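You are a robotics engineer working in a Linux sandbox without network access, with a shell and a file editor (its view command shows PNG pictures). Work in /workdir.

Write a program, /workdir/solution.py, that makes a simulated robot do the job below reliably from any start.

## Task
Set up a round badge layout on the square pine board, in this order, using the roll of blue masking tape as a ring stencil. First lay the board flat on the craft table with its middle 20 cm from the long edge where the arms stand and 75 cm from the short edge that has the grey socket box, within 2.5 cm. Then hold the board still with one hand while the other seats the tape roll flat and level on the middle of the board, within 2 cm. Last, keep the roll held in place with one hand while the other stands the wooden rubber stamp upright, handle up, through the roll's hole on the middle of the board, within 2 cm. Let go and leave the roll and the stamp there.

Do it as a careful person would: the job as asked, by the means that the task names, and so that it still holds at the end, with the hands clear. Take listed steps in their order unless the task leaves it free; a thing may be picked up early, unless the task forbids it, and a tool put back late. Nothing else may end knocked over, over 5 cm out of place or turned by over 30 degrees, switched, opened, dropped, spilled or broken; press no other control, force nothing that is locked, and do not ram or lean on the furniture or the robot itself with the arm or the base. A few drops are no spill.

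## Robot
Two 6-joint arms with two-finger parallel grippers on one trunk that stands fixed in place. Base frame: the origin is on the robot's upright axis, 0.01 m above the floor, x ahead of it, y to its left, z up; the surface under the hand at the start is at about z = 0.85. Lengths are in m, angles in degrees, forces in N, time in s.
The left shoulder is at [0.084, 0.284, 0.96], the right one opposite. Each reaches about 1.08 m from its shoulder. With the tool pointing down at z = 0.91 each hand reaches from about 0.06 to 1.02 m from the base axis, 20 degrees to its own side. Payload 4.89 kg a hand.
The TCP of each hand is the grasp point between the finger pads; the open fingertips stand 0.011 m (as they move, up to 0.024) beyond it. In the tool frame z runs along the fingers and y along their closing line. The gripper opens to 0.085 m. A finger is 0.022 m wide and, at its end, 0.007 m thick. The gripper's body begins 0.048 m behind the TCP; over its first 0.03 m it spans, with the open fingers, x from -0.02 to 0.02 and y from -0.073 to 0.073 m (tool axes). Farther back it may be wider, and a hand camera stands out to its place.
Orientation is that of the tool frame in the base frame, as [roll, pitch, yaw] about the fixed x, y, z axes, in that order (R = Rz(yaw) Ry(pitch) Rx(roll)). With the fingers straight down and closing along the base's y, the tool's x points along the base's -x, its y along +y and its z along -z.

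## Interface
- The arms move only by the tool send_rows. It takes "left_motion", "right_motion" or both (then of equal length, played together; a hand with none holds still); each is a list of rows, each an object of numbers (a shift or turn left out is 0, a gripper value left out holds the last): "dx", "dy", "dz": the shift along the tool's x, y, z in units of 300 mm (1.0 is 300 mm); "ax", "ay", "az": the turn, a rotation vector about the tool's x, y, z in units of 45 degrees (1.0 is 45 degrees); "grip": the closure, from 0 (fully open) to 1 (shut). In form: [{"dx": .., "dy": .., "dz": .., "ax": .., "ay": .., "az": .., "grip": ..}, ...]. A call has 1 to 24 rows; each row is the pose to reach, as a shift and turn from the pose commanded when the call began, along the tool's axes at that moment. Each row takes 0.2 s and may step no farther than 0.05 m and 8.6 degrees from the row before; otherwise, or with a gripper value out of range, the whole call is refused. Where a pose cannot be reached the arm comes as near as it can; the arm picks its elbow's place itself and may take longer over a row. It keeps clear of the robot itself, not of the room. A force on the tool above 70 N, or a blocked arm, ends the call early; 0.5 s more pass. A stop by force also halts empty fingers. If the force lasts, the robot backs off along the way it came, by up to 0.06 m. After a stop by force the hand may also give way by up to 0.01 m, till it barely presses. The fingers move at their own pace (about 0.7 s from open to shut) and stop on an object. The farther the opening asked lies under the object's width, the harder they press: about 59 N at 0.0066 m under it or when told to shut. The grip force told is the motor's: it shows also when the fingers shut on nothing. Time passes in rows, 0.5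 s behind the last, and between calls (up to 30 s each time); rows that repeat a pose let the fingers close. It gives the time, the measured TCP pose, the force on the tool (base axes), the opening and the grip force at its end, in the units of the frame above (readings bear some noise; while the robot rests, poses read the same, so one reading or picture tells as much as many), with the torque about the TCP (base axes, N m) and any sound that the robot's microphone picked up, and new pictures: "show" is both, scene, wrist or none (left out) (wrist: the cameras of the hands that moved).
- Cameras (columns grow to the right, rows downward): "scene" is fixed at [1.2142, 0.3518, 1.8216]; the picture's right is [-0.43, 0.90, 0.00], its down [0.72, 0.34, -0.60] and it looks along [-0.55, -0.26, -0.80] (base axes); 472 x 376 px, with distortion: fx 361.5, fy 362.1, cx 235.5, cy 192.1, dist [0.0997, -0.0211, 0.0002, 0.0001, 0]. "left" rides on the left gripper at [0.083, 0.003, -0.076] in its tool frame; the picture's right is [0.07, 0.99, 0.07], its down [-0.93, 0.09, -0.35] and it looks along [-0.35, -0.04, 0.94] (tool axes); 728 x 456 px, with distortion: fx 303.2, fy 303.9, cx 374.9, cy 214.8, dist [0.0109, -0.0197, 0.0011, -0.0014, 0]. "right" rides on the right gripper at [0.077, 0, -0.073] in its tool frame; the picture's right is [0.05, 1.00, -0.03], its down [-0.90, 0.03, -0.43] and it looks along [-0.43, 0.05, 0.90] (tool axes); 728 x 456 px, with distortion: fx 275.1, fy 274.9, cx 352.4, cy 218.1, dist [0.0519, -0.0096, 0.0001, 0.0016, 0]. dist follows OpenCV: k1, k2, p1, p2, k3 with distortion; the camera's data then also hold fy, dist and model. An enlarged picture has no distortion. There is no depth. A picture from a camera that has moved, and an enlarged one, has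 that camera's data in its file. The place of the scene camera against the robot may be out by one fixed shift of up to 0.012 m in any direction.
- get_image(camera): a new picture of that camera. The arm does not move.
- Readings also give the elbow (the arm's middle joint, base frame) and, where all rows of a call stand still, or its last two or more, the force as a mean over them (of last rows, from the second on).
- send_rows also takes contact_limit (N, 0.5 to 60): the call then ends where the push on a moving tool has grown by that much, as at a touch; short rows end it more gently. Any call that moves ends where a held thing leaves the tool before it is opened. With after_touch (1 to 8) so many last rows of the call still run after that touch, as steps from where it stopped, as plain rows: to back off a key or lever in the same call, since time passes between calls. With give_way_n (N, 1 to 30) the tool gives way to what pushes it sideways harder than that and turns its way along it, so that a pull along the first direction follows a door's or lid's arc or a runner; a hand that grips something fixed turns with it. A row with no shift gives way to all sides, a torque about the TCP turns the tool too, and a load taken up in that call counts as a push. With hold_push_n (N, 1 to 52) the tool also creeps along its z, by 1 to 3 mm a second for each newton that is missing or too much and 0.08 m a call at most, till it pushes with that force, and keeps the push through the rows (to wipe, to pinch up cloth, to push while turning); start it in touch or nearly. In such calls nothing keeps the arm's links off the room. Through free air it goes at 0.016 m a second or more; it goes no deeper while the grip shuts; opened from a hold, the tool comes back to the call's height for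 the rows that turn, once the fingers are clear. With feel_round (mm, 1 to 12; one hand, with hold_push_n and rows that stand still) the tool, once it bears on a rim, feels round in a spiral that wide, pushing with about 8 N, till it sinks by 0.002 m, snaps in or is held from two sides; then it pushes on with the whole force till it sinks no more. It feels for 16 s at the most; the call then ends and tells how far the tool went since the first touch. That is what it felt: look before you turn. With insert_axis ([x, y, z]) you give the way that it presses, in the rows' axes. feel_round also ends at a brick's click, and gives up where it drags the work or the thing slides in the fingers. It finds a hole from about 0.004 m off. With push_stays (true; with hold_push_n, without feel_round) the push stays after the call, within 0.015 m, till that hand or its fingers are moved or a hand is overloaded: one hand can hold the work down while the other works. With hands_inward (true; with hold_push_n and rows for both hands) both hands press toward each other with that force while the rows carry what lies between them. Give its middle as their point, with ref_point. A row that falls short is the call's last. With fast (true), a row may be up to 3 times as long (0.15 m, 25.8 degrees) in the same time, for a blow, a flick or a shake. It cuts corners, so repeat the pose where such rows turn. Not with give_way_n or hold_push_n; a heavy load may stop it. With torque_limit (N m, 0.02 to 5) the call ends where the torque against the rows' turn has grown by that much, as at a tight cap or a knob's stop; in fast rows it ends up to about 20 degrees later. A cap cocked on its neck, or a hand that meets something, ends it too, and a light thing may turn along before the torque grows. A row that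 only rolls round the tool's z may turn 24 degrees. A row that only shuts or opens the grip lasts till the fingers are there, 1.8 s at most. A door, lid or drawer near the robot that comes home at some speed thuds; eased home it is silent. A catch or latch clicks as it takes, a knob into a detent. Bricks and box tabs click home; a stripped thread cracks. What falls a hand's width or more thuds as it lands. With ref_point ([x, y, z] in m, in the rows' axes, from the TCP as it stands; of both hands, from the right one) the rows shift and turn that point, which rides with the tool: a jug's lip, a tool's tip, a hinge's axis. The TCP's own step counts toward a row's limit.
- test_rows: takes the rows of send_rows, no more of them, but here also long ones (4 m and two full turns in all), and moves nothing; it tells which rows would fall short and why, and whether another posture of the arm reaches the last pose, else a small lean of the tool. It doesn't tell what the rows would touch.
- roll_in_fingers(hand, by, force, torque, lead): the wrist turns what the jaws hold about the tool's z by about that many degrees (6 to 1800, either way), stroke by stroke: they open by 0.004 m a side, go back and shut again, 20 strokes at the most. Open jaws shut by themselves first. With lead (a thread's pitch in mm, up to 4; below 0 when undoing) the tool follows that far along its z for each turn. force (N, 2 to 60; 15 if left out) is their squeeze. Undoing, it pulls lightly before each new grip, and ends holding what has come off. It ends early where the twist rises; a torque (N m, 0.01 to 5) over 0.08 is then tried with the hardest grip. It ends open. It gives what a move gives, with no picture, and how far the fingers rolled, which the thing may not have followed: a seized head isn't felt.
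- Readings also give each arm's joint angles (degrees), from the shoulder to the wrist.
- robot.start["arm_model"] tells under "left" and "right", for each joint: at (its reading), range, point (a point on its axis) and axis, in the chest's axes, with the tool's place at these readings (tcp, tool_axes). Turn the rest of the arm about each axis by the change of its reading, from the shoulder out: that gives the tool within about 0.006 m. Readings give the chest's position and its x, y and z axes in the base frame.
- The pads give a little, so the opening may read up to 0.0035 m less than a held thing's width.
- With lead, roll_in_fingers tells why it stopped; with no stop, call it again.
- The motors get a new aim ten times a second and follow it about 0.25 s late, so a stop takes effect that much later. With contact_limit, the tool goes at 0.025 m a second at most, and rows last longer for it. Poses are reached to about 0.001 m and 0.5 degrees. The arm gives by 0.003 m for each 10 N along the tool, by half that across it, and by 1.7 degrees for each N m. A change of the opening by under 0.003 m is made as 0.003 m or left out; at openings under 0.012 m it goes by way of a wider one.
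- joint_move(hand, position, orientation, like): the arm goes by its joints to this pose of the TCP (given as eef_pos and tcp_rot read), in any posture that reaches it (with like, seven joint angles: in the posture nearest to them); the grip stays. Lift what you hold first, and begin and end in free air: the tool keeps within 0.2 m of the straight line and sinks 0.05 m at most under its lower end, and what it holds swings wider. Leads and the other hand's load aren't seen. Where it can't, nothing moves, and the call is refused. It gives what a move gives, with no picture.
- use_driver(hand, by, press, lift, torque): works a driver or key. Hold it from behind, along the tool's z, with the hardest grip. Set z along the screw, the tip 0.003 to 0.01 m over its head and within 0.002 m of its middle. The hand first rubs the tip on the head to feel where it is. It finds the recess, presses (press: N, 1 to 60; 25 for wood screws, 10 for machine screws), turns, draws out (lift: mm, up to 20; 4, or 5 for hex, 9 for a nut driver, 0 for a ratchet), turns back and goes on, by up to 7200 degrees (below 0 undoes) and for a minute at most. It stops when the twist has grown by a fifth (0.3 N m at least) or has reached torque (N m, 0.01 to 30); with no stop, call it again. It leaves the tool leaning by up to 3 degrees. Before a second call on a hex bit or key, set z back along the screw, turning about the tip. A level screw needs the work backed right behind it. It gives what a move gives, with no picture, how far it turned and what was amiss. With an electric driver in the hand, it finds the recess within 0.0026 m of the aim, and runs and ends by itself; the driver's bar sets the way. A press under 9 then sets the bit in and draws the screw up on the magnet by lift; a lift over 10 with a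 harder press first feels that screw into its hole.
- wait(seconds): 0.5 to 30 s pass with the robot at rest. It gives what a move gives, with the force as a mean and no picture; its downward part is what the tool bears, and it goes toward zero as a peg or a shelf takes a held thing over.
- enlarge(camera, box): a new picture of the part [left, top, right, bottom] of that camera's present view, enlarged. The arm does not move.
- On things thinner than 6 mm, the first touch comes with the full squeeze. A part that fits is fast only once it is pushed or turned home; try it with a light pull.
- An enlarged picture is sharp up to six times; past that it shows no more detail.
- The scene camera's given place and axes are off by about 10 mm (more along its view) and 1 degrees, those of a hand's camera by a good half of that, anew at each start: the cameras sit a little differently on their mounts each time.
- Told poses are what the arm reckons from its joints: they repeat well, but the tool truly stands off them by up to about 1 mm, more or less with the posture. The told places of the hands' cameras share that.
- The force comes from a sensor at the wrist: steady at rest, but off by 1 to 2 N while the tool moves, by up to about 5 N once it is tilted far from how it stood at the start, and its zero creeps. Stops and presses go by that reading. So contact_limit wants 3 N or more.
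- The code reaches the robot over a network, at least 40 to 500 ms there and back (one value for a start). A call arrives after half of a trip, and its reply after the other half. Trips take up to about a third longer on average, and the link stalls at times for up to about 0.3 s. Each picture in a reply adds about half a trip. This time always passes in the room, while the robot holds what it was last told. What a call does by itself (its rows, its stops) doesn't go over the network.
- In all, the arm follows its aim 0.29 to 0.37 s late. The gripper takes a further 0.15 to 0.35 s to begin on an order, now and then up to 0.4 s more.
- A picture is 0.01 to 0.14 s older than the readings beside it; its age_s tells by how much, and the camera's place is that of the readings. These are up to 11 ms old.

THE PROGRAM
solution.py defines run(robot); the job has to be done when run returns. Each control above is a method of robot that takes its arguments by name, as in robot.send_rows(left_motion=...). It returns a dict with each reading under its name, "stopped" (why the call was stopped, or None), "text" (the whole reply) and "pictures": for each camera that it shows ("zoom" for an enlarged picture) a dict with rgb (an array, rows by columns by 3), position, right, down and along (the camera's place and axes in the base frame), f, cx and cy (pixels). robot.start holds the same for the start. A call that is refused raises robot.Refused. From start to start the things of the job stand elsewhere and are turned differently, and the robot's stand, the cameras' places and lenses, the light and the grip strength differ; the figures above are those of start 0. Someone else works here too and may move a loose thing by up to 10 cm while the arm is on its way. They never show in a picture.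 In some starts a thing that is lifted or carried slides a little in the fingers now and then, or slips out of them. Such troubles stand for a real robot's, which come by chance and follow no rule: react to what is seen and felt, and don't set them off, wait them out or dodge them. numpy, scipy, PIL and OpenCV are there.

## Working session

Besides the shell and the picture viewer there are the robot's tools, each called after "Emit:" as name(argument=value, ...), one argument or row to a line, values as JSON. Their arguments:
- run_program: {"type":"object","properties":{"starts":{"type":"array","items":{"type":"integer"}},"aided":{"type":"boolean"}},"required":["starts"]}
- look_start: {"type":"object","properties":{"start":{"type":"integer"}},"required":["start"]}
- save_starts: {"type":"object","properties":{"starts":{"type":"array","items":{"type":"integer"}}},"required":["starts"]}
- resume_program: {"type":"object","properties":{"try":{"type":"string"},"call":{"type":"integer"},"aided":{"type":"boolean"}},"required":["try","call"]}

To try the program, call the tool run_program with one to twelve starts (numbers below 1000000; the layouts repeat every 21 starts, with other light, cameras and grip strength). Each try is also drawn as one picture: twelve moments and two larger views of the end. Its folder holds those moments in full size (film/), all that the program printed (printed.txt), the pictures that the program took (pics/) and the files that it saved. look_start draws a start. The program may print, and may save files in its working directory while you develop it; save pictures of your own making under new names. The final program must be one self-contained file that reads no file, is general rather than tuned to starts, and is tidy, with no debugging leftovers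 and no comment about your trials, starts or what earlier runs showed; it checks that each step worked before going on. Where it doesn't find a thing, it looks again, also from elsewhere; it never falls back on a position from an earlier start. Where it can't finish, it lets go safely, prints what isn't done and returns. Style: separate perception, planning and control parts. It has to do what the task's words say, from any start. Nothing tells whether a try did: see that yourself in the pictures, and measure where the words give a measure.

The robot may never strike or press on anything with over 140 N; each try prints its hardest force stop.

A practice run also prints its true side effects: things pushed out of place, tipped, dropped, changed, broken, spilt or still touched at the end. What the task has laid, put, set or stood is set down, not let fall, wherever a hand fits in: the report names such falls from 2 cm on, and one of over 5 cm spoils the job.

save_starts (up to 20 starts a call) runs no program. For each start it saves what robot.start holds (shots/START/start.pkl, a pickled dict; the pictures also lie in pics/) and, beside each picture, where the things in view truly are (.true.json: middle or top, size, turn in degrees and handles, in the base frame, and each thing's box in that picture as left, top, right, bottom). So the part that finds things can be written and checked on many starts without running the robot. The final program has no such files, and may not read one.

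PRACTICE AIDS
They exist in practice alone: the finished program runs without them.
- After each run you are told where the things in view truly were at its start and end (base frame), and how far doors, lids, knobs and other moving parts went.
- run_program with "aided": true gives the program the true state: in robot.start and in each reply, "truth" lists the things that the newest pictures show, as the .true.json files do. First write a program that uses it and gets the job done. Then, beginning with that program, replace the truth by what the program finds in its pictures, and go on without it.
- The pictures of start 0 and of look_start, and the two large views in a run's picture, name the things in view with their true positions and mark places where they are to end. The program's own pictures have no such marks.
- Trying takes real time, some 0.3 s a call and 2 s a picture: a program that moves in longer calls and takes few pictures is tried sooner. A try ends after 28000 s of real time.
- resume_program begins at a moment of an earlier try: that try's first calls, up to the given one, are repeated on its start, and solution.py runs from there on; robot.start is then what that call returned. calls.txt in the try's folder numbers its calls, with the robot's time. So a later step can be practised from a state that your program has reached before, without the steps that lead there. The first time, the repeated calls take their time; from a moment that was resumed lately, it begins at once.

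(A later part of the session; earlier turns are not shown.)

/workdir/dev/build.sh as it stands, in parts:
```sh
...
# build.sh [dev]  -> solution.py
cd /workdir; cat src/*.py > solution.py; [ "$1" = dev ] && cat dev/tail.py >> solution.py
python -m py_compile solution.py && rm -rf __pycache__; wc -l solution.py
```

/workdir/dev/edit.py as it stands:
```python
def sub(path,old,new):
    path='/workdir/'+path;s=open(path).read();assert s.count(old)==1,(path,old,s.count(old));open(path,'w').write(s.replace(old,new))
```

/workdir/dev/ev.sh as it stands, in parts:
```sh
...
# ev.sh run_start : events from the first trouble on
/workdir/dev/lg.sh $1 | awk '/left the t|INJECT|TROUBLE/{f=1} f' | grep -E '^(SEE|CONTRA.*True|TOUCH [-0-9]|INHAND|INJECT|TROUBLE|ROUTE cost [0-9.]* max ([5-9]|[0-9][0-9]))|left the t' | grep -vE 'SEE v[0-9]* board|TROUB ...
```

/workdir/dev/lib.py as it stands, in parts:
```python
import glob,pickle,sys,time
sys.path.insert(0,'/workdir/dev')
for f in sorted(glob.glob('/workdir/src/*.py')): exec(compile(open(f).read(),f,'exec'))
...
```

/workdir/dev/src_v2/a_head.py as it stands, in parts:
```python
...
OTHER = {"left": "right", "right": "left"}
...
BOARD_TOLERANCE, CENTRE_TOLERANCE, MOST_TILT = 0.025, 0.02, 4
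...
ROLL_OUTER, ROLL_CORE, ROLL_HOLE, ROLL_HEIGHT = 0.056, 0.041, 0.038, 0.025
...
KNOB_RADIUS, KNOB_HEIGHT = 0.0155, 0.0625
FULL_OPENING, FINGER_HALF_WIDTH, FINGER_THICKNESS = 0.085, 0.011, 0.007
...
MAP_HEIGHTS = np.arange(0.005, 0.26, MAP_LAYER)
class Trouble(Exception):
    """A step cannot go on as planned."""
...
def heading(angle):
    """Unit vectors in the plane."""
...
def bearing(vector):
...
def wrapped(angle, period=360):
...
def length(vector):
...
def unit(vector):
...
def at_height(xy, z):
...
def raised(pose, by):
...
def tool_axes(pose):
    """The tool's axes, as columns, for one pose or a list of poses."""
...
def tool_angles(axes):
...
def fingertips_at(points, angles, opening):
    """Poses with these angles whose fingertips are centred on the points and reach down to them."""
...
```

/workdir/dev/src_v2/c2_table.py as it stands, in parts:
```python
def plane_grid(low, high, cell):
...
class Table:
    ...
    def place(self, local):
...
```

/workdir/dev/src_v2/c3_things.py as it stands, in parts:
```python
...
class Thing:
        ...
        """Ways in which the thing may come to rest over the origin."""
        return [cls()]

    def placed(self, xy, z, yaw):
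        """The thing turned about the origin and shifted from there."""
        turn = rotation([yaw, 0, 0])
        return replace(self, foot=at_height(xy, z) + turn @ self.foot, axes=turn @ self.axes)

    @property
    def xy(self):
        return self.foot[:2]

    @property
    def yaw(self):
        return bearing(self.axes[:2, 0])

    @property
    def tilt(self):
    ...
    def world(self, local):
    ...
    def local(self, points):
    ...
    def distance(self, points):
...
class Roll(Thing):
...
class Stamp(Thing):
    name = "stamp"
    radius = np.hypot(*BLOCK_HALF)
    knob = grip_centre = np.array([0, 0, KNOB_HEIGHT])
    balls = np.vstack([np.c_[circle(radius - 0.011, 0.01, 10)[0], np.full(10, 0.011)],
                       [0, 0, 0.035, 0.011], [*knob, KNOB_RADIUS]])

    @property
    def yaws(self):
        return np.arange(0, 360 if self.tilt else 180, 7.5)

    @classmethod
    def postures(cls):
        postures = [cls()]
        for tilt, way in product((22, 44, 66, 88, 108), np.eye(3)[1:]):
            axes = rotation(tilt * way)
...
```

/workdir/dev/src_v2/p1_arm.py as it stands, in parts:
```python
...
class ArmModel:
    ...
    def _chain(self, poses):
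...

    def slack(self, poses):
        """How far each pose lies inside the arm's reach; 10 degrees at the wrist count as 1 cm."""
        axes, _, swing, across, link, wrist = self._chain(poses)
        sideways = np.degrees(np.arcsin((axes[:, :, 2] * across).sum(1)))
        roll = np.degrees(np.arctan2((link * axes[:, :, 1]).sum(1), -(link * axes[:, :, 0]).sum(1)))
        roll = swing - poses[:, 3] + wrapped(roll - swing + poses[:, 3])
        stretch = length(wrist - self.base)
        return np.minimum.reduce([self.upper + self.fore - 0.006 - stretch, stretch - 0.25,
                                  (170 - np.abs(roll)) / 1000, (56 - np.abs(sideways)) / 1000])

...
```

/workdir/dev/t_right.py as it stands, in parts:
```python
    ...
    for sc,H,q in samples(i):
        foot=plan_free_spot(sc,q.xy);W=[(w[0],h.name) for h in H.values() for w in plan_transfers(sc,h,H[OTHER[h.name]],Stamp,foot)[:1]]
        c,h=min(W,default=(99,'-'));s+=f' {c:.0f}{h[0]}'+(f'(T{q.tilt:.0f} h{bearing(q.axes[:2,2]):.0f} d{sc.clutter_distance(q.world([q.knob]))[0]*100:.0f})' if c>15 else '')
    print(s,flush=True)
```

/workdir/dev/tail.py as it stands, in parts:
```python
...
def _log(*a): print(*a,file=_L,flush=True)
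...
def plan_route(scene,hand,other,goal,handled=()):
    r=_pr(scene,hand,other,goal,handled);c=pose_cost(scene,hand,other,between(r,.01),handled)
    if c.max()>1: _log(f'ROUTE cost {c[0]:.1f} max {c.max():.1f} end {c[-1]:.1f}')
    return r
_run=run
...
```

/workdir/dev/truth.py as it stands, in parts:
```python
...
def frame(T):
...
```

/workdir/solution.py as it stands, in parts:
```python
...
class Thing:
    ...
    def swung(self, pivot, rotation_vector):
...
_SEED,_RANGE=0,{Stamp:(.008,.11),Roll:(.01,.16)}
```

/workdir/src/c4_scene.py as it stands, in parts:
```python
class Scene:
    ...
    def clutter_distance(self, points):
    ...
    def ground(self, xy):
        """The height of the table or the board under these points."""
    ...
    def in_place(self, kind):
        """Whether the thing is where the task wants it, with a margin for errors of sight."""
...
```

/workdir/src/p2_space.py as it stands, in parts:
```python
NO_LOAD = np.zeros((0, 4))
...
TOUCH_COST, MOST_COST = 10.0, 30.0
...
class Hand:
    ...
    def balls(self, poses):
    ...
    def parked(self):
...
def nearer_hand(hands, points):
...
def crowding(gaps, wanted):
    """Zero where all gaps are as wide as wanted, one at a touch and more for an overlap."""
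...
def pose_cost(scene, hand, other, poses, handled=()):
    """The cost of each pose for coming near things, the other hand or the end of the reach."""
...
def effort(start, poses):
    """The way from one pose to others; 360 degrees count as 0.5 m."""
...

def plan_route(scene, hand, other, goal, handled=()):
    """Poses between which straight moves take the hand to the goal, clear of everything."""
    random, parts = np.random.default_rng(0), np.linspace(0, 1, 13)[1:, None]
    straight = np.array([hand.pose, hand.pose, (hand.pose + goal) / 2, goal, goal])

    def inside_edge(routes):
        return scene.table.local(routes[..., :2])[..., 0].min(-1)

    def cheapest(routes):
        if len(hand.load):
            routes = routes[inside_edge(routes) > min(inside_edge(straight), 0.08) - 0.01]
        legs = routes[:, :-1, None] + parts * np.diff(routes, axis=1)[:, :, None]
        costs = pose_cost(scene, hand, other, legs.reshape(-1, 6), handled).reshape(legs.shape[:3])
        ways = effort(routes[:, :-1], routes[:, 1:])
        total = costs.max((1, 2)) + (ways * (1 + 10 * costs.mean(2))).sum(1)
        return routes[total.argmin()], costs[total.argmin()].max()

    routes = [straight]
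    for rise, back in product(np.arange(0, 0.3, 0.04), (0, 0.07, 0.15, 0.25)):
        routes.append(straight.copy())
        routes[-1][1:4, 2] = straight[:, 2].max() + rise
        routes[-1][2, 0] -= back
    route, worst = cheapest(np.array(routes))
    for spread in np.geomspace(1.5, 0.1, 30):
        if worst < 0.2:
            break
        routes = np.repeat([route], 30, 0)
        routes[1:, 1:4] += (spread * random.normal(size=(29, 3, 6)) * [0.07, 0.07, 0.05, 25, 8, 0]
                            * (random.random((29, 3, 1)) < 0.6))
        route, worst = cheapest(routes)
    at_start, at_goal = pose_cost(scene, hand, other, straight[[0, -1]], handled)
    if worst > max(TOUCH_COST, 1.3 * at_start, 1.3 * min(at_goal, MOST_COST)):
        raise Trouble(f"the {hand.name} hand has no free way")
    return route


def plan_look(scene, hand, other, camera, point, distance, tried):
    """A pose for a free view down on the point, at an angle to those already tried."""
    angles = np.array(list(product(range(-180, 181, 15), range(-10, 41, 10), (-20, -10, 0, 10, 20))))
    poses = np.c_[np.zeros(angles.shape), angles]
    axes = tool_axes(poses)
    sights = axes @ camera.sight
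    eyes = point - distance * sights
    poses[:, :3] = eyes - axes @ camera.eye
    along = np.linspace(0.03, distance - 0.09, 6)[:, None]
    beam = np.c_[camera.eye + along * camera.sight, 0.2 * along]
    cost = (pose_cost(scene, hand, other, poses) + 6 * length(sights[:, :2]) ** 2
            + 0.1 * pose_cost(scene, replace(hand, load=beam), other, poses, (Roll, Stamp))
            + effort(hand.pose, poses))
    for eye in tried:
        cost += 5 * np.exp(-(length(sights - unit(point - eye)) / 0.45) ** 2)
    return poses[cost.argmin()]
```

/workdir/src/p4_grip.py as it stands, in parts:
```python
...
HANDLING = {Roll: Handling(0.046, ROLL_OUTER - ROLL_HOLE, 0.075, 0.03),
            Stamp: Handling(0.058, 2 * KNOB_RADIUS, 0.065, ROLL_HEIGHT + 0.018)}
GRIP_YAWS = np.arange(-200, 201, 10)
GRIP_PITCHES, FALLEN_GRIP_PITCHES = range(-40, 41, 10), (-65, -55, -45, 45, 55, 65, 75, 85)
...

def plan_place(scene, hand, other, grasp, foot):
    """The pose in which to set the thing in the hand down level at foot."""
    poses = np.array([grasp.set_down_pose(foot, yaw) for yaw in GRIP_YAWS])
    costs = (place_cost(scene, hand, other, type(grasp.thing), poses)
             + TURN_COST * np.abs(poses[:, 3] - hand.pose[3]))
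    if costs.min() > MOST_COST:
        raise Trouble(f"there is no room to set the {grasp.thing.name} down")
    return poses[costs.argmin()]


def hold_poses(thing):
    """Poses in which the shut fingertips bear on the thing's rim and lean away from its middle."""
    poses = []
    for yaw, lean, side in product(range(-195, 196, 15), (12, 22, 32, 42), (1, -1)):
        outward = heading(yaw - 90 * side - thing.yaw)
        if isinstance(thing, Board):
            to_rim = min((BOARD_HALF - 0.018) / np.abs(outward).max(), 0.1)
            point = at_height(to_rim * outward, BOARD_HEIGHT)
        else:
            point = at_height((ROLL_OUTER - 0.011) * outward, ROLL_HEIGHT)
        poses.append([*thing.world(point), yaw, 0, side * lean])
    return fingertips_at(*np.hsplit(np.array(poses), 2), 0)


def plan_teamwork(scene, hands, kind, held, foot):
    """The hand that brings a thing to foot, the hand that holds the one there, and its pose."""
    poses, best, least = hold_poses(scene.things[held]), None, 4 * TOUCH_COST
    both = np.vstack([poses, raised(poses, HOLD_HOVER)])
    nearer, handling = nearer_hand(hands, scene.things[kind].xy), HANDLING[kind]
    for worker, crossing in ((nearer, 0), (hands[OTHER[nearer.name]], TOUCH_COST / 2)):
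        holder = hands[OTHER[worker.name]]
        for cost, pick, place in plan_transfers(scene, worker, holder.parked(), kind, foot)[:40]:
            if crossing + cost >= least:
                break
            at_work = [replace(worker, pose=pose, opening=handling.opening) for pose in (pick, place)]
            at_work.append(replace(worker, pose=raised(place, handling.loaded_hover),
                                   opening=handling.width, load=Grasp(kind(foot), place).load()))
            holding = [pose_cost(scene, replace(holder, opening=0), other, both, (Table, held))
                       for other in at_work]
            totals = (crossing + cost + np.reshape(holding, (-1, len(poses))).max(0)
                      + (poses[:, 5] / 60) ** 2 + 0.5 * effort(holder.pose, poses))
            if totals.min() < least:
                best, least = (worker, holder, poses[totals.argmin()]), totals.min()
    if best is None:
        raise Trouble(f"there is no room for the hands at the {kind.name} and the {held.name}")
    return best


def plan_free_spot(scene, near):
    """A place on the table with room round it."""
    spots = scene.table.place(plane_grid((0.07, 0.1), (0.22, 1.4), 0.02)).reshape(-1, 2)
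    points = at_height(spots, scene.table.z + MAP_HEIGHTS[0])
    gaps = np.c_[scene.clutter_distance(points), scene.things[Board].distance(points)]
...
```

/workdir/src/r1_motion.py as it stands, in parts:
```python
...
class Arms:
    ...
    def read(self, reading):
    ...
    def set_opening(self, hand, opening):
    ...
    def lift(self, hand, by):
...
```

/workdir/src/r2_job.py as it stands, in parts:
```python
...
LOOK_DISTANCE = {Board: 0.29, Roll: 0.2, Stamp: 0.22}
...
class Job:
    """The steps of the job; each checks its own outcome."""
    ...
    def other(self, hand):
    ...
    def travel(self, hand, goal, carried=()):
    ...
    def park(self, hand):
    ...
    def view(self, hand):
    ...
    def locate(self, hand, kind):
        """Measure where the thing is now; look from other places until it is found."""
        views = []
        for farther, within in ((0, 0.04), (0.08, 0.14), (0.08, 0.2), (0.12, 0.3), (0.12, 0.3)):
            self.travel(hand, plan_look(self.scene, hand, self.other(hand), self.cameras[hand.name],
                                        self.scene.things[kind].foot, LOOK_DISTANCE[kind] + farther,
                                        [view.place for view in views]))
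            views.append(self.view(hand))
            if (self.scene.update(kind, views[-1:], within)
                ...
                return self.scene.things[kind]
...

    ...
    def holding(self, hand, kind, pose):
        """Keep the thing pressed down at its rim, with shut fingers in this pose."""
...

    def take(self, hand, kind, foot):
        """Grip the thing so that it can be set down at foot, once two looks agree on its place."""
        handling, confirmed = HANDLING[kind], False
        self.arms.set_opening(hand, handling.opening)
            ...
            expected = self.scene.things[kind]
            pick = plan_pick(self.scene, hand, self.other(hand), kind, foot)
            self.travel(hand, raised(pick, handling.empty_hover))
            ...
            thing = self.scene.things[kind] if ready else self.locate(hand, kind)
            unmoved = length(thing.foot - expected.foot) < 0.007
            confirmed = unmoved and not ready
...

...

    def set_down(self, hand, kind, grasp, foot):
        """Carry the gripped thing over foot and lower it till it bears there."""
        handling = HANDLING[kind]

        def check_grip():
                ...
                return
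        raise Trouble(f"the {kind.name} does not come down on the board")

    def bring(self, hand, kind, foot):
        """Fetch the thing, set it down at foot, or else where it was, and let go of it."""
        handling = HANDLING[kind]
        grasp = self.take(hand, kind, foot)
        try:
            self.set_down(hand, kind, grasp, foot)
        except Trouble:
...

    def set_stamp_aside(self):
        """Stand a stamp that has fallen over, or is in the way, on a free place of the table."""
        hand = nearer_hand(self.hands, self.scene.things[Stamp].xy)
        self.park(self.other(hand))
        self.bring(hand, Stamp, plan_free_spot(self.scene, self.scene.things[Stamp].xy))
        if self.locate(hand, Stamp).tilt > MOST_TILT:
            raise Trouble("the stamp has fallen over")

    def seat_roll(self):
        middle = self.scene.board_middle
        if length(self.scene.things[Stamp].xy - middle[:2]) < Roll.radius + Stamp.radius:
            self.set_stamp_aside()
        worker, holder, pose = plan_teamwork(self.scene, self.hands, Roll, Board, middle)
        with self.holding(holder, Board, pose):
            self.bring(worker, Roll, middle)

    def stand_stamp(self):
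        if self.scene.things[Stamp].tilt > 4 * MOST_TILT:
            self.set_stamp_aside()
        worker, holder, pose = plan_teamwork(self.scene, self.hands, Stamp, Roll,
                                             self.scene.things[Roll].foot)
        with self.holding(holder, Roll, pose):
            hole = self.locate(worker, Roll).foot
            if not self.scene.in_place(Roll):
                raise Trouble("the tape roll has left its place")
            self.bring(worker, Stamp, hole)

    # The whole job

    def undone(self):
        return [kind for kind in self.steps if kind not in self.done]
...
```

```bash
cd /workdir && cat > /tmp/e.py <<'E'
import sys;sys.path.insert(0,'/workdir/dev')
from edit import sub
sub('src/p1_arm.py','''    def slack(self, poses):''','''    def unwound(self, poses):
        """The poses with that of their equivalent yaws to which the wrist can turn."""
        swing = self._chain(poses)[2]
        return np.c_[poses[:, :3], swing + wrapped(poses[:, 3] - swing), poses[:, 4:]]

    def slack(self, poses):''')
f='src/p4_grip.py'
s=open('/workdir/'+f).read()
a=s.index("GRIP_YAWS =");b=s.index("def hold_poses")
s=s[:a]+'''GRIP_YAWS = np.arange(0, 360, 10)
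TURN_COST, REGRIP_COST = 1 / 300, 6
HOLD_HOVER = 0.045


@dataclass
class Grasp:
    """A thing in a hand: how it stood when the hand had this pose."""
    thing: Thing
    pose: np.ndarray

    def thing_at(self, pose):
        turn = tool_axes(pose) @ tool_axes(self.pose).T
        foot = pose[:3] + turn @ (self.thing.foot - self.pose[:3])
        return replace(self.thing, foot=foot, axes=turn @ self.thing.axes)

    def pose_for(self, goal):
        turn = goal.axes @ self.thing.axes.T
        return np.r_[goal.foot + turn @ (self.pose[:3] - self.thing.foot),
                     tool_angles(turn @ tool_axes(self.pose))]

    def load(self):
        """Balls round the thing, in the tool frame."""
        centres = self.thing.world(self.thing.balls[:, :3])
        return np.c_[(centres - self.pose[:3]) @ tool_axes(self.pose), self.thing.balls[:, 3]]


def grip_poses(hand, thing, pitch):
    """Poses, pitched so much against the thing, that hold the stamp's knob or the roll's wall."""
    angles = np.array([[yaw, pitch, 0] for yaw in GRIP_YAWS], float)
    along = tool_axes(np.c_[angles, angles])[:, :, 2]
    if isinstance(thing, Stamp):
        own = np.c_[Stamp.knob - 0.006 * along, angles]
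    else:
        to_wall = (ROLL_OUTER + ROLL_HOLE) / 2 * heading(angles[:, 0] + 90)
        tips = [at_height(side * to_wall + 0.01 * along[:, :2], 0.003) for side in (1, -1)]
        own = np.vstack([fingertips_at(points, angles, HANDLING[Roll].width) for points in tips])
    return hand.arm.unwound(np.c_[thing.world(own[:, :3]), tool_angles(thing.axes @ tool_axes(own))])


def grip_pitches(thing):
    """The pitches against the thing with which a hand comes from above."""
    lean = 45 if thing.tilt < 45 else 60
    return [pitch for pitch in range(-140, 141, 10) if abs(abs(pitch) - thing.tilt) < lean]


def grip_cost(scene, hand, other, kind, poses):
    """The cost of coming down to each pose, or leaving it, with the fingers open."""
    handling = HANDLING[kind]
    both = np.vstack([poses, raised(poses, handling.empty_hover)])
    costs = pose_cost(scene, replace(hand, opening=handling.opening, load=NO_LOAD), other, both,
                      (Table, kind))
    return costs.reshape(2, -1).max(0) + (length(poses[:, 4:]) / 60) ** 2


def pick_options(scene, hand, other, thing, pitch):
    """Poses in which to take the thing, raised till the fingers clear the ground, and their costs."""
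    picks = grip_poses(hand, thing, pitch)
    just_clear = at_height(picks[:, :2], scene.ground(picks[:, :2]) + 0.002)
    lowest = fingertips_at(just_clear, picks[:, 3:], HANDLING[type(thing)].width)[:, 2]
    too_low = np.maximum(lowest - picks[:, 2], 0)
    picks[:, 2] += too_low
    costs = (grip_cost(scene, hand, other, type(thing), picks) + 0.3 * effort(hand.pose, picks)
             + (too_low / 0.01) ** 4)
    if isinstance(thing, Stamp):
        # The fingers centre the block along their closing line; its length needs that most.
        costs += (tool_axes(picks)[:, :, 1] @ thing.axes[:, 1]) ** 2
    return picks, costs


def place_cost(scene, hand, other, kind, poses):
    return grip_cost(scene, hand, other, kind, poses) + 5 * length(poses[:, :3] - hand.arm.base)


def plan_transfers(scene, hand, other, goal):
    """Ways to bring a thing to its goal, best first: cost, pick and place.

    A level goal may be reached with any yaw.
    """
    thing, ways = scene.things[type(goal)], []
    for pitch in grip_pitches(thing):
        if goal.level and abs(pitch) > 80:
            continue
        picks, taking = pick_options(scene, hand, other, thing, pitch)
        places = grip_poses(hand, goal, pitch)
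        total = (taking[:, None] + place_cost(scene, hand, other, type(goal), places)
                 + TURN_COST * np.abs(picks[:, None, 3] - places[:, 3]))
        grip = np.arange(len(picks)) // (len(GRIP_YAWS) if goal.level else 1)
        total[grip[:, None] != grip] = np.inf
        ways += zip(total.min(0), picks[total.argmin(0)], places)
    return sorted((way for way in ways if way[0] < MOST_COST), key=lambda way: way[0])


def plan_pick(scene, hand, other, goal):
    ways = plan_transfers(scene, hand, other, goal)
    if not ways:
        raise Trouble(f"there is no room to grip the {goal.name}")
    return ways[0][1]


def plan_place(scene, hand, other, grasp, goal):
    """The pose in which to set down the thing that the hand holds."""
    turns = np.radians(GRIP_YAWS if goal.level else [-10, 0, 10])
    poses = np.array([grasp.pose_for(goal.swung(goal.foot, [0, 0, turn])) for turn in turns])
    poses = hand.arm.unwound(poses)
    costs = (place_cost(scene, hand, other, type(goal), poses)
             + TURN_COST * np.abs(poses[:, 3] - hand.pose[3]))
    if costs.min() > MOST_COST:
        raise Trouble(f"there is no room to set the {goal.name} down")
    return poses[costs.argmin()]


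'''+s[b:]
a=s.index("def plan_free_spot")
s=s[:a]+'''def free_spot(scene, near):
    """A place on the table with room round it."""
    spots = plane_grid((0.08, 0.1), (0.25, 1.4), 0.02).reshape(-1, 2)
    points = at_height(scene.table.place(spots), scene.table.z + MAP_HEIGHTS[0])
    gaps = np.c_[scene.clutter_distance(points), scene.things[Board].distance(points), spots[:, 0]]
    return points[(3 * crowding(gaps, 0.14) + length(points[:, :2] - near)).argmin(), :2]


def plan_setting_aside(scene, hands):
    """A hand and a goal for the stamp: standing on a free spot, or else lying ready to hand there."""
    stamp, ways = scene.things[Stamp], []
    spot = free_spot(scene, stamp.xy)
    lying = max((Stamp.tipped(angles, over_origin=0) for angles in Stamp.lying_angles),
                key=lambda posture: posture.axes[2] @ stamp.axes[2])
    for hand, (posture, extra) in product(hands.values(), ((Stamp(), 0), (lying, REGRIP_COST))):
        handle_to_arm = bearing(hand.arm.base[:2] - spot) - bearing(lying.axes[:2, 2])
        goal = posture.placed(spot, scene.table.z, handle_to_arm)
        ways += [(cost + extra, hand, goal)
                 for cost, _, _ in plan_transfers(scene, hand, hands[OTHER[hand.name]].parked(), goal)]
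    if not ways:
        raise Trouble("there is no room to grip the stamp")
    return min(ways, key=lambda way: way[0])[1:]


'''
open('/workdir/'+f,'w').write(s)
sub(f,'''def plan_teamwork(scene, hands, kind, held, foot):
    """The hand that brings a thing to foot, the hand that holds the one there, and its pose."""
''','''def plan_teamwork(scene, hands, goal, held):
    """The hand that brings a thing to its goal, the hand that holds the one there, and its pose."""
''')
sub(f,"nearer_hand(hands, scene.things[kind].xy), HANDLING[kind]","nearer_hand(hands, scene.things[type(goal)].xy), HANDLING[type(goal)]")
sub(f,"holder.parked(), kind, foot)","holder.parked(), goal)")
sub(f,"Grasp(kind(foot), place)","Grasp(goal, place)")
sub('src/c3_things.py','''                       [0, 0, 0.035, 0.011], [*knob, KNOB_RADIUS]])
''','''                       [0, 0, 0.035, 0.011], [*knob, KNOB_RADIUS]])
    lying_angles = [0, 0, 89], [0, 0, -89], [0, 108, 0], [0, -108, 0]
''')

f='src/p2_space.py'
s=open('/workdir/'+f).read()
a=s.index("def plan_route");b=s.index("def plan_look")
s=s[:a]+'''def plan_route(scene, hand, other, goal, handled=()):
    """Poses between which straight moves take the hand to the goal, clear of everything."""
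    random, parts = np.random.default_rng(0), np.linspace(0, 1, 13)[1:, None]
    straight = np.array([hand.pose, hand.pose, (hand.pose + goal) / 2, goal, goal])
    top = straight[:, 2].max()

    def risk(poses):
        """A load may fall, so it stays low and well over the table."""
        inside_edge = scene.table.local(poses[..., :2])
        return 25 * np.maximum(poses[..., 2] - top, 0) + TOUCH_COST * crowding(inside_edge, 0.1)

    def cheapest(routes):
        legs = routes[:, :-1, None] + parts * np.diff(routes, axis=1)[:, :, None]
        touches = pose_cost(scene, hand, other, legs.reshape(-1, 6), handled).reshape(legs.shape[:3])
        costs = touches + risk(legs) if len(hand.load) else touches
        ways = effort(routes[:, :-1], routes[:, 1:])
        best = (costs.max((1, 2)) + (ways * (1 + 10 * costs.mean(2))).sum(1)).argmin()
        return routes[best], costs[best].max(), touches[best].max()

    routes = [straight]
    for rise, back in product(np.arange(0, 0.3, 0.04), (-0.07, 0, 0.07, 0.15, 0.25)):
        routes.append(straight.copy())
        routes[-1][1:4, 2] = top + rise
        routes[-1][2, 0] -= back
    route, worst, touch = cheapest(np.array(routes))
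    for spread in np.geomspace(1.5, 0.1, 30):
        if worst < 0.2:
            break
        routes = np.repeat([route], 30, 0)
        routes[1:, 1:4] += (spread * random.normal(size=(29, 3, 6)) * [0.07, 0.07, 0.05, 25, 8, 0]
                            * (random.random((29, 3, 1)) < 0.6))
        route, worst, touch = cheapest(routes)
    at_start, at_goal = pose_cost(scene, hand, other, straight[[0, -1]], handled)
    if touch > max(TOUCH_COST, 1.3 * at_start, 1.3 * min(at_goal, MOST_COST)):
        raise Trouble(f"the {hand.name} hand has no free way")
    return route


'''+s[b:]
open('/workdir/'+f,'w').write(s)

f='src/r2_job.py'
sub(f,'''            self.travel(hand, plan_look(self.scene, hand, self.other(hand), self.cameras[hand.name],
                                        self.scene.things[kind].foot, LOOK_DISTANCE[kind] + farther,
                                        [view.place for view in views]))
''','''            self.travel(hand, plan_look(self.scene, opened, self.other(hand), self.cameras[hand.name],
                                        self.scene.things[kind].foot, LOOK_DISTANCE[kind] + farther,
                                        [view.place for view in views]))
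            self.arms.set_opening(hand, opened.opening)
''')
sub(f,'''(0.12, 0.3), (0.12, 0.3)):
''','''(0.12, 0.3), (0.12, 0.3)):
            opened = replace(hand, opening=FULL_OPENING)
''')
s=open('/workdir/'+f).read()
s=s.replace("def take(self, hand, kind, foot):","def take(self, hand, goal):").replace('''"""Grip the thing so that it can be set down at foot, once two looks agree on its place."""
        handling, confirmed = HANDLING[kind], False''','''"""Grip a thing so that it can be set down at its goal, once two looks agree on its place."""
        kind = type(goal)
        handling, confirmed = HANDLING[kind], False''').replace("self.other(hand), kind, foot)","self.other(hand), goal)")
s=s.replace('''    def set_down(self, hand, kind, grasp, foot):
        """Carry the gripped thing over foot and lower it till it bears there."""
''','''    def set_down(self, hand, grasp, goal):
        """Carry the gripped thing over its goal and lower it till it bears there."""
        kind = type(goal)
''').replace("grasp, foot)\n            self.travel","grasp, goal)\n            self.travel").replace("does not come down on the board","does not come down in its place")
s=s.replace('''    def bring(self, hand, kind, foot):
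        """Fetch the thing, set it down at foot, or else where it was, and let go of it."""
''','''    def bring(self, hand, goal):
        """Fetch a thing, set it down at its goal, or else where it was, and let go of it."""
        kind = type(goal)
''').replace("self.take(hand, kind, foot)","self.take(hand, goal)").replace("self.set_down(hand, kind, grasp, foot)","self.set_down(hand, grasp, goal)")
a=s.index("    def set_stamp_aside(self");b=s.index("    # The whole job")
s=s[:a]+'''    def set_stamp_aside(self):
        """Stand a stamp that has fallen over, or is in the way, on a free place of the table."""
        for _ in range(2):
            hand, goal = plan_setting_aside(self.scene, self.hands)
            self.park(self.other(hand))
            self.bring(hand, goal)
            if self.locate(hand, Stamp).tilt < MOST_TILT:
                return
        raise Trouble("the stamp does not stand")

    def seat_roll(self):
        goal = Roll(self.scene.board_middle)
        if length(self.scene.things[Stamp].xy - goal.xy) < Roll.radius + Stamp.radius:
            self.set_stamp_aside()
        worker, holder, pose = plan_teamwork(self.scene, self.hands, goal, Board)
        with self.holding(holder, Board, pose):
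            self.bring(worker, goal)

    def stand_stamp(self):
        if self.scene.things[Stamp].tilt > 5 * MOST_TILT:
            self.set_stamp_aside()
        goal = Stamp(self.scene.things[Roll].foot)
        worker, holder, pose = plan_teamwork(self.scene, self.hands, goal, Roll)
        with self.holding(holder, Roll, pose):
            goal.foot = self.locate(worker, Roll).foot
            if not self.scene.in_place(Roll):
                raise Trouble("the tape roll has left its place")
            self.bring(worker, goal)

'''+s[b:]
open('/workdir/'+f,'w').write(s)
E
python /tmp/e.py; sed -n '/def set_down/,/# Steps 2/p' src/r2_job.py
cat > dev/inject.py <<'E'

_sd=Job.set_down;_once=[]
def _drop(s,hand,grasp,goal):
    kind=type(goal)
    if kind in _RANGE and kind not in _once:
        _once.append(kind);rng=np.random.default_rng(int(abs(s.arms.robot.start['left_eef_pos'][0])*1e4)+_SEED+len(_once))
        s.arms.lift(hand,.03);hand.load=grasp.load()
        p=raised(plan_place(s.scene,hand,s.other(hand),grasp,goal),HANDLING[kind].loaded_hover);d=min(rng.uniform(*_RANGE[kind]),length(grasp.pose[:2]-p[:2]))
        p[3]+=rng.uniform(-25,25)*(kind is Stamp);p[:2]+=d*unit(grasp.pose[:2]-p[:2])
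        if kind is Stamp and d>.12:
            P=p+rng.uniform(-1,1,(200,6))*[0,0,0,90,50,50];P=P[[grasp.thing_at(x).tilt>42 for x in P]]
            p=P[(pose_cost(s.scene,hand,s.other(hand),P,(kind,))+rng.uniform(0,2,len(P))).argmin()]
        s.travel(hand,p,(kind,));_log('INJECT',round(d,3))
        s.arms.set_opening(hand,hand.opening+.01);s.arms.set_opening(hand,HANDLING[kind].opening);s.arms.lift(hand,.03);s.arms.set_opening(hand,0)
        raise Trouble('injected')
    return _sd(s,hand,grasp,goal)
Job.set_down=_drop
E
python - <<'E'
import sys;sys.path.insert(0,'/workdir/dev')
from edit import sub
sub('dev/t_right.py','''        foot=plan_free_spot(sc,q.xy);W=[(w[0],h.name) for h in H.values() for w in plan_transfers(sc,h,H[OTHER[h.name]],Stamp,foot)[:1]]
        c,h=min(W,default=(99,'-'));s+=f' {c:.0f}{h[0]}'+''','''        try:
            h,g=plan_setting_aside(sc,H);c=plan_transfers(sc,h,H[OTHER[h.name]],g)[0][0];h=h.name[0]
            if not g.level:
                sc.things[Stamp]=g;h2,g=plan_setting_aside(sc,H);h+=f'>{plan_transfers(sc,h2,H[OTHER[h2.name]],g)[0][0]:.0f}'+'!'*(not g.level)
        except Trouble: c,h=99,'-'
        s+=f' {c:.0f}{h}'+''')
E
cd dev; (time python t_right.py 0 1 2 3 4 5 6 7 8 9 10 11 12 > /tmp/u1 2>&1 & python t_right.py 14 15 17 19 20 28 37 39 42 43 53 55 71 88 > /tmp/u2 2>&1; wait); cat /tmp/u1 /tmp/u2
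```

```text
    def set_down(self, hand, grasp, goal):
        """Carry the gripped thing over its goal and lower it till it bears there."""
        kind = type(goal)
        handling = HANDLING[kind]

        def check_grip():
            if hand.opening < handling.width / 2:
                raise Trouble(f"the {kind.name} slipped out of the fingers")

        def hover():
            check_grip()
            hand.load = grasp.load()
            pose = plan_place(self.scene, hand, self.other(hand), grasp, goal)
            self.travel(hand, raised(pose, handling.loaded_hover), (kind,))
            check_grip()
            return pose

        for again in range(3):
            self.arms.lift(hand, 0.03)
            place = hover()
            seen = self.sight_grasp(hand, grasp)
            if again or length(seen.thing_at(hand.pose).foot - grasp.thing_at(hand.pose).foot) > 0.004:
                grasp = seen
                place = hover()
            touch = self.arms.lower(hand, place, 0.012)
            check_grip()
            if touch is not None and -0.008 < touch < 0.012:
                return
        raise Trouble(f"the {kind.name} does not come down in its place")

    def bring(self, hand, goal):
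        """Fetch a thing, set it down at its goal, or else where it was, and let go of it."""
        kind = type(goal)
        handling = HANDLING[kind]
        grasp = self.take(hand, goal)
        try:
            self.set_down(hand, grasp, goal)
        except Trouble:
            if hand.opening > handling.width / 2:
                with suppress(Trouble):
                    self.travel(hand, raised(grasp.pose, handling.loaded_hover), (kind,))
                self.arms.lower(hand, raised(hand.pose, grasp.pose[2] - hand.pose[2]), 0.02)
            raise
        finally:
            thing = grasp.thing_at(hand.pose)
            self.scene.things[kind] = kind().placed(thing.xy, self.scene.ground(thing.xy), thing.yaw)
            self.arms.set_opening(hand, handling.opening)
            hand.load = NO_LOAD
            self.arms.lift(hand, handling.empty_hover)

    # Steps 2 and 3: the roll and the stamp
0: 7l 7l 6r 5r 10r>5 9r 14r>5 7l
1: 5r>5! 5r 5r>5! 6r>5 7r>10 5r 10r 5r
2: 7l 5r 5r 4r>5 5r>5! 9r 9r 9r
3: 5r 5r 6r 4r>5 7l 8r 4r>6 11l>10
4: 7l 5r>5! 7r>5! 4r>5 6r 11r 8r 9r
5: 5r 7r 11r 5r 7r 8l>9 4r>6 6r
6: 6r 7r 5r>5! 9r>5! 6r 5r 11r 5r>5!
7: 13r 5r>6 8r 6r 11r 8l 9l 5r>9
8: 14r 5r 6r 5r 4l>5 12l>9 19r>10(T89 h9 d18) 9r
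9: 7l 14r>9 11r 24r>9(T108 h32 d8) 5r>9 12r 7l 28r(T89 h124 d7)
10: 13r>5 5r 5r>8 5r 9r 5r 6r 9r
11: 9l 20r(T89 h-40 d4) 10l 5r>4! 10r 19r>8(T108 h78 d1) 5r 5r
12: 5r 7r 5r 5r 6l>8 5r 5r 8r
14: 10r 12l 16r>11(T108 h108 d4) 6r 6r 7l>9 26r>5!(T108 h-96 d3) 8r>11
15: 7l 5r 5r>8 7r 4r>5 5r 7l 7l
17: 4r>6 13r 13r 5r 5r 7r>10 25r>6(T89 h108 d3) 7r
19: 12l 26r(T89 h-120 d1) 5r 5r 5r 9r 5r 7l
20: 5r>5 5r 8l 8r 9r>8 5r 4r>8 25r>5(T89 h28 d2)
28: 8r 5r 8r 5r 5r 13r 5r 7l
37: 9l 5r 7l 9r 7r 7l 5r 5r
39: 5r 5r 7r 5r 7r 5r>8 8r 7l
42: 9r 9r 5r 14r>5 5r 5r>9 6r 12r
43: 5r>5! 5r 9r 6r>9 5r 5r 5r 8l
53: 10r 5r>4! 7l 7r>4! 5r>4! 8r 5r 8l
55: 5r 8l 5r 8l 5r 8r 5r 23r>5(T89 h87 d22)
71: 14r 17r>10(T89 h-76 d4) 8r 10r>7 11l 15r(T89 h-38 d17) 7l 5r
88: 5r 5r 5r 5r>9 9r 5r 4r>5 12r
real	1m8.513s
user	1m6.810s
sys	0m0.984s
```

```bash
cd /workdir && cat > /tmp/e.py <<'E'
import sys;sys.path.insert(0,'/workdir/dev')
from edit import sub
sub('src/c3_things.py','''    @property
    def xy(self):''','''    def spun(self, angle):
        return self.swung(self.foot, [0, 0, np.radians(angle)])

    @property
    def xy(self):''')
f='src/p4_grip.py'
sub(f,'''    turns = np.radians(GRIP_YAWS if goal.level else [-10, 0, 10])
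    poses = np.array([grasp.pose_for(goal.swung(goal.foot, [0, 0, turn])) for turn in turns])
    poses = hand.arm.unwound(poses)
''','''    turns = GRIP_YAWS if goal.level else (-10, 0, 10)
    poses = hand.arm.unwound(np.array([grasp.pose_for(goal.spun(turn)) for turn in turns]))
''')
sub(f,"TURN_COST, REGRIP_COST = 1 / 300, 6","TURN_COST, REGRIP_COST = 1 / 300, 7")
sub(f,"def plan_setting_aside(scene, hands):","def plan_setting_aside(scene, hands, regrip_cost):")
sub(f,"(lying, REGRIP_COST)","(lying, regrip_cost)")
f='src/r2_job.py'
sub(f,'''        for _ in range(2):
            hand, goal = plan_setting_aside(self.scene, self.hands)''','''        for regrip_cost in (REGRIP_COST, MOST_COST):
            hand, goal = plan_setting_aside(self.scene, self.hands, regrip_cost)''')
sub(f,'''            self.set_down(hand, grasp, goal)
        except Trouble:''','''            self.set_down(hand, grasp, goal)
            placed = goal.spun(grasp.thing_at(hand.pose).yaw - goal.yaw)
            self.scene.things[kind] = replace(placed, support=grasp.thing.support)
        except Trouble:''')
sub(f,'''            raise
        finally:
            thing = grasp.thing_at(hand.pose)
            self.scene.things[kind] = kind().placed(thing.xy, self.scene.ground(thing.xy), thing.yaw)
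''','''            below = grasp.thing_at(hand.pose).xy
            self.scene.things[kind] = kind(at_height(below, self.scene.ground(below)))
            raise
        finally:
''')
sub(f,'''            unmoved = length(thing.foot''','''            if abs(thing.tilt - expected.tilt) > 45:
                raise Trouble(f"the {kind.name} has tipped")
            unmoved = length(thing.foot''')
sub('dev/t_right.py',"h,g=plan_setting_aside(sc,H);c","h,g=plan_setting_aside(sc,H,7);c")
sub('dev/t_right.py',"h2,g=plan_setting_aside(sc,H)","h2,g=plan_setting_aside(sc,H,30)")
sub('dev/tail.py',"""    if c.max()>1: _log(f'ROUTE cost {c[0]:.1f} max {c.max():.1f} end {c[-1]:.1f}')""","""    if c.max()>1: _log(f'ROUTE cost {c[0]:.1f} max {c.max():.1f} end {c[-1]:.1f}')
    if len(hand.load) and length(r[0,:3]-r[-1,:3])>.02: _log(f'CARRY {r[0]} -> {r[-1]} rise {r[:,2].max()-r[[0,-1],2].max():.3f} edge {scene.table.local(r[:,:2])[:,0].min():.2f}')""")
sub('dev/ev.sh','INJECT|TROUBLE|ROUTE','INJECT|CARRY|TROUBLE|ROUTE')
E
python /tmp/e.py
dev/build.sh dev && (cat dev/inject.py; echo "_SEED,_RANGE=0,{Stamp:(.01,.3)}") >> solution.py && python -m py_compile solution.py; cat dev/t_team.py
```

```text
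1856 solution.py
from lib import *
for i in map(int,sys.argv[1:]):
    sc,hands=load_scene(i);b=sc.things[Board];sc.things[Board]=Board().placed(sc.mark,sc.table.z,b.yaw);m=sc.board_middle;s=f'{i}:'
    for kind,held in ((Roll,Board),(Stamp,Roll)):
        t=time.time();w,h,pose=plan_teamwork(sc,hands,kind,held,m);t=time.time()-t
        hh=replace(h,pose=pose,opening=0);c,pick,place=plan_transfers(sc,w,hh,kind,m)[0]
        ww=replace(w,pose=place,opening=HANDLING[kind].opening)
        s+=f" | {t:.1f}s {w.name[0]} hold {pose[3:].round()} c{pose_cost(sc,hh,ww,pose,(Table,held))[0]:.1f} pick {pick[3:5].round()} c{pose_cost(sc,ww,hh,pick,(Table,kind))[0]:.1f} place {place[3:5].round()} c{pose_cost(sc,ww,hh,place,(Table,Roll,kind))[0]:.1f}"
        sc.things[kind]=kind().placed(m[:2],m[2],0)
    print(' '.join(s.split()).replace('. ',' ').replace('.]',']'))
```

```bash
cd /workdir && sed -i 's/plan_teamwork(sc,hands,kind,held,m)/plan_teamwork(sc,hands,kind(m),held)/; s/plan_transfers(sc,w,hh,kind,m)/plan_transfers(sc,w,hh,kind(m))/' dev/t_team.py && cd dev && python t_team.py 0 1 2 3 4 5 6 7 8 9 10 11 12 14 15 17 19 20 28 37 39
```

```text
0: | 2.2s r hold [ 45 0 -22] c0.0 pick [140 0] c0.0 place [140 0] c0.0 | 1.9s r hold [ 0 0 -42] c0.1 pick [ 4 -10] c0.0 place [ 50 -10] c0.2
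1: | 2.1s r hold [ 30 0 -22] c0.0 pick [-30 0] c0.0 place [-30 0] c0.0 | 1.7s r hold [ 0 0 -42] c0.1 pick [ 12 -10] c0.0 place [ 50 -10] c0.2
2: | 2.0s r hold [-30 0 -22] c0.0 pick [-50 0] c0.0 place [-50 0] c0.0 | 1.7s r hold [ 0 0 -42] c0.1 pick [ 22 -10] c0.0 place [ 50 -10] c0.2
3: | 2.3s r hold [-45 0 -22] c0.0 pick [-50 0] c0.0 place [-50 0] c0.0 | 2.0s r hold [-90 0 42] c1.7 pick [ 3 10] c0.0 place [-50 10] c1.7
4: | 2.1s r hold [ 30 0 -22] c0.0 pick [-30 0] c0.0 place [-30 0] c0.0 | 1.6s r hold [ 0 0 -42] c0.1 pick [ 3 -10] c0.0 place [ 50 -10] c0.2
5: | 2.1s r hold [ 15 0 -22] c0.0 pick [-40 0] c0.0 place [-40 0] c0.0 | 1.7s r hold [ 0 0 -42] c0.1 pick [ 12 -10] c0.0 place [ 50 -10] c0.2
6: | 2.1s r hold [ 45 0 -22] c0.0 pick [140 0] c0.0 place [140 0] c0.0 | 1.7s r hold [ 0 0 -42] c0.0 pick [ 27 -20] c0.0 place [ 60 -20] c0.0
7: | 2.0s r hold [ 45 0 -22] c0.0 pick [-20 10] c0.0 place [-20 10] c0.0 | 1.7s r hold [ 0 0 -42] c0.1 pick [ 13 -10] c0.0 place [ 50 -10] c0.2
8: | 2.1s r hold [-30 0 -22] c0.1 pick [80 30] c0.0 place [120 30] c0.0 | 1.9s r hold [ 0 0 -42] c0.1 pick [ 15 -10] c0.0 place [ 50 -10] c0.2
9: | 2.1s r hold [ 45 0 -22] c0.0 pick [ 0 -30] c0.0 place [ 0 -30] c0.0 | 1.8s r hold [ 0 0 -42] c0.1 pick [ 17 -10] c0.0 place [ 50 -10] c0.2
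10: | 2.2s r hold [ 45 0 -22] c0.0 pick [140 0] c0.0 place [140 0] c0.0 | 1.8s r hold [-30 0 -42] c0.1 pick [-13 -10] c0.0 place [ 20 -10] c0.2
11: | 2.1s r hold [ 30 0 -22] c0.0 pick [-30 0] c0.0 place [-30 0] c0.0 | 1.7s r hold [ 0 0 -42] c0.1 pick [ 8 -10] c0.0 place [ 50 -10] c0.2
12: | 2.1s r hold [ 45 0 -22] c0.0 pick [140 0] c0.0 place [140 0] c0.0 | 1.7s r hold [ 0 0 -42] c0.1 pick [ 11 -10] c0.0 place [ 50 -10] c0.2
14: | 2.0s r hold [-105 0 22] c0.0 pick [ 20 -10] c0.0 place [ 20 -10] c0.0 | 1.7s r hold [-30 0 -32] c0.0 pick [ 21 -30] c0.0 place [ 40 -30] c0.0
15: | 2.0s r hold [ 45 0 -22] c0.0 pick [140 0] c0.0 place [140 0] c0.0 | 1.7s r hold [ 0 0 -42] c0.1 pick [ 10 -10] c0.0 place [ 50 -10] c0.2
17: | 2.0s r hold [ 15 0 -22] c0.0 pick [-40 0] c0.0 place [-40 0] c0.0 | 1.8s r hold [ 0 0 -42] c0.1 pick [ 12 -10] c0.0 place [ 50 -10] c0.2
19: | 2.1s r hold [ 0 0 -22] c0.0 pick [-50 0] c0.0 place [-50 0] c0.0 | 1.7s r hold [ 0 0 -42] c0.1 pick [ 7 -10] c0.0 place [ 50 -10] c0.2
20: | 1.9s r hold [-45 0 -22] c0.0 pick [-50 0] c0.0 place [-50 0] c0.0 | 1.6s r hold [ 0 0 -42] c0.1 pick [ 0 -10] c0.0 place [ 50 -10] c0.2
28: | 1.9s r hold [ 45 0 -22] c0.0 pick [-20 10] c0.0 place [-20 10] c0.0 | 1.6s r hold [ 0 0 -42] c0.1 pick [ 4 -10] c0.0 place [ 50 -10] c0.2
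37: | 1.9s r hold [-45 0 -22] c0.0 pick [-50 0] c0.0 place [-50 0] c0.0 | 1.7s r hold [ 0 0 -42] c0.1 pick [ 8 -10] c0.0 place [ 50 -10] c0.2
39: | 2.0s r hold [ 30 0 -22] c0.0 pick [-30 0] c0.0 place [-30 0] c0.0 | 1.6s r hold [ 0 0 -42] c0.1 pick [ 7 -10] c0.0 place [ 50 -10] c0.2
```

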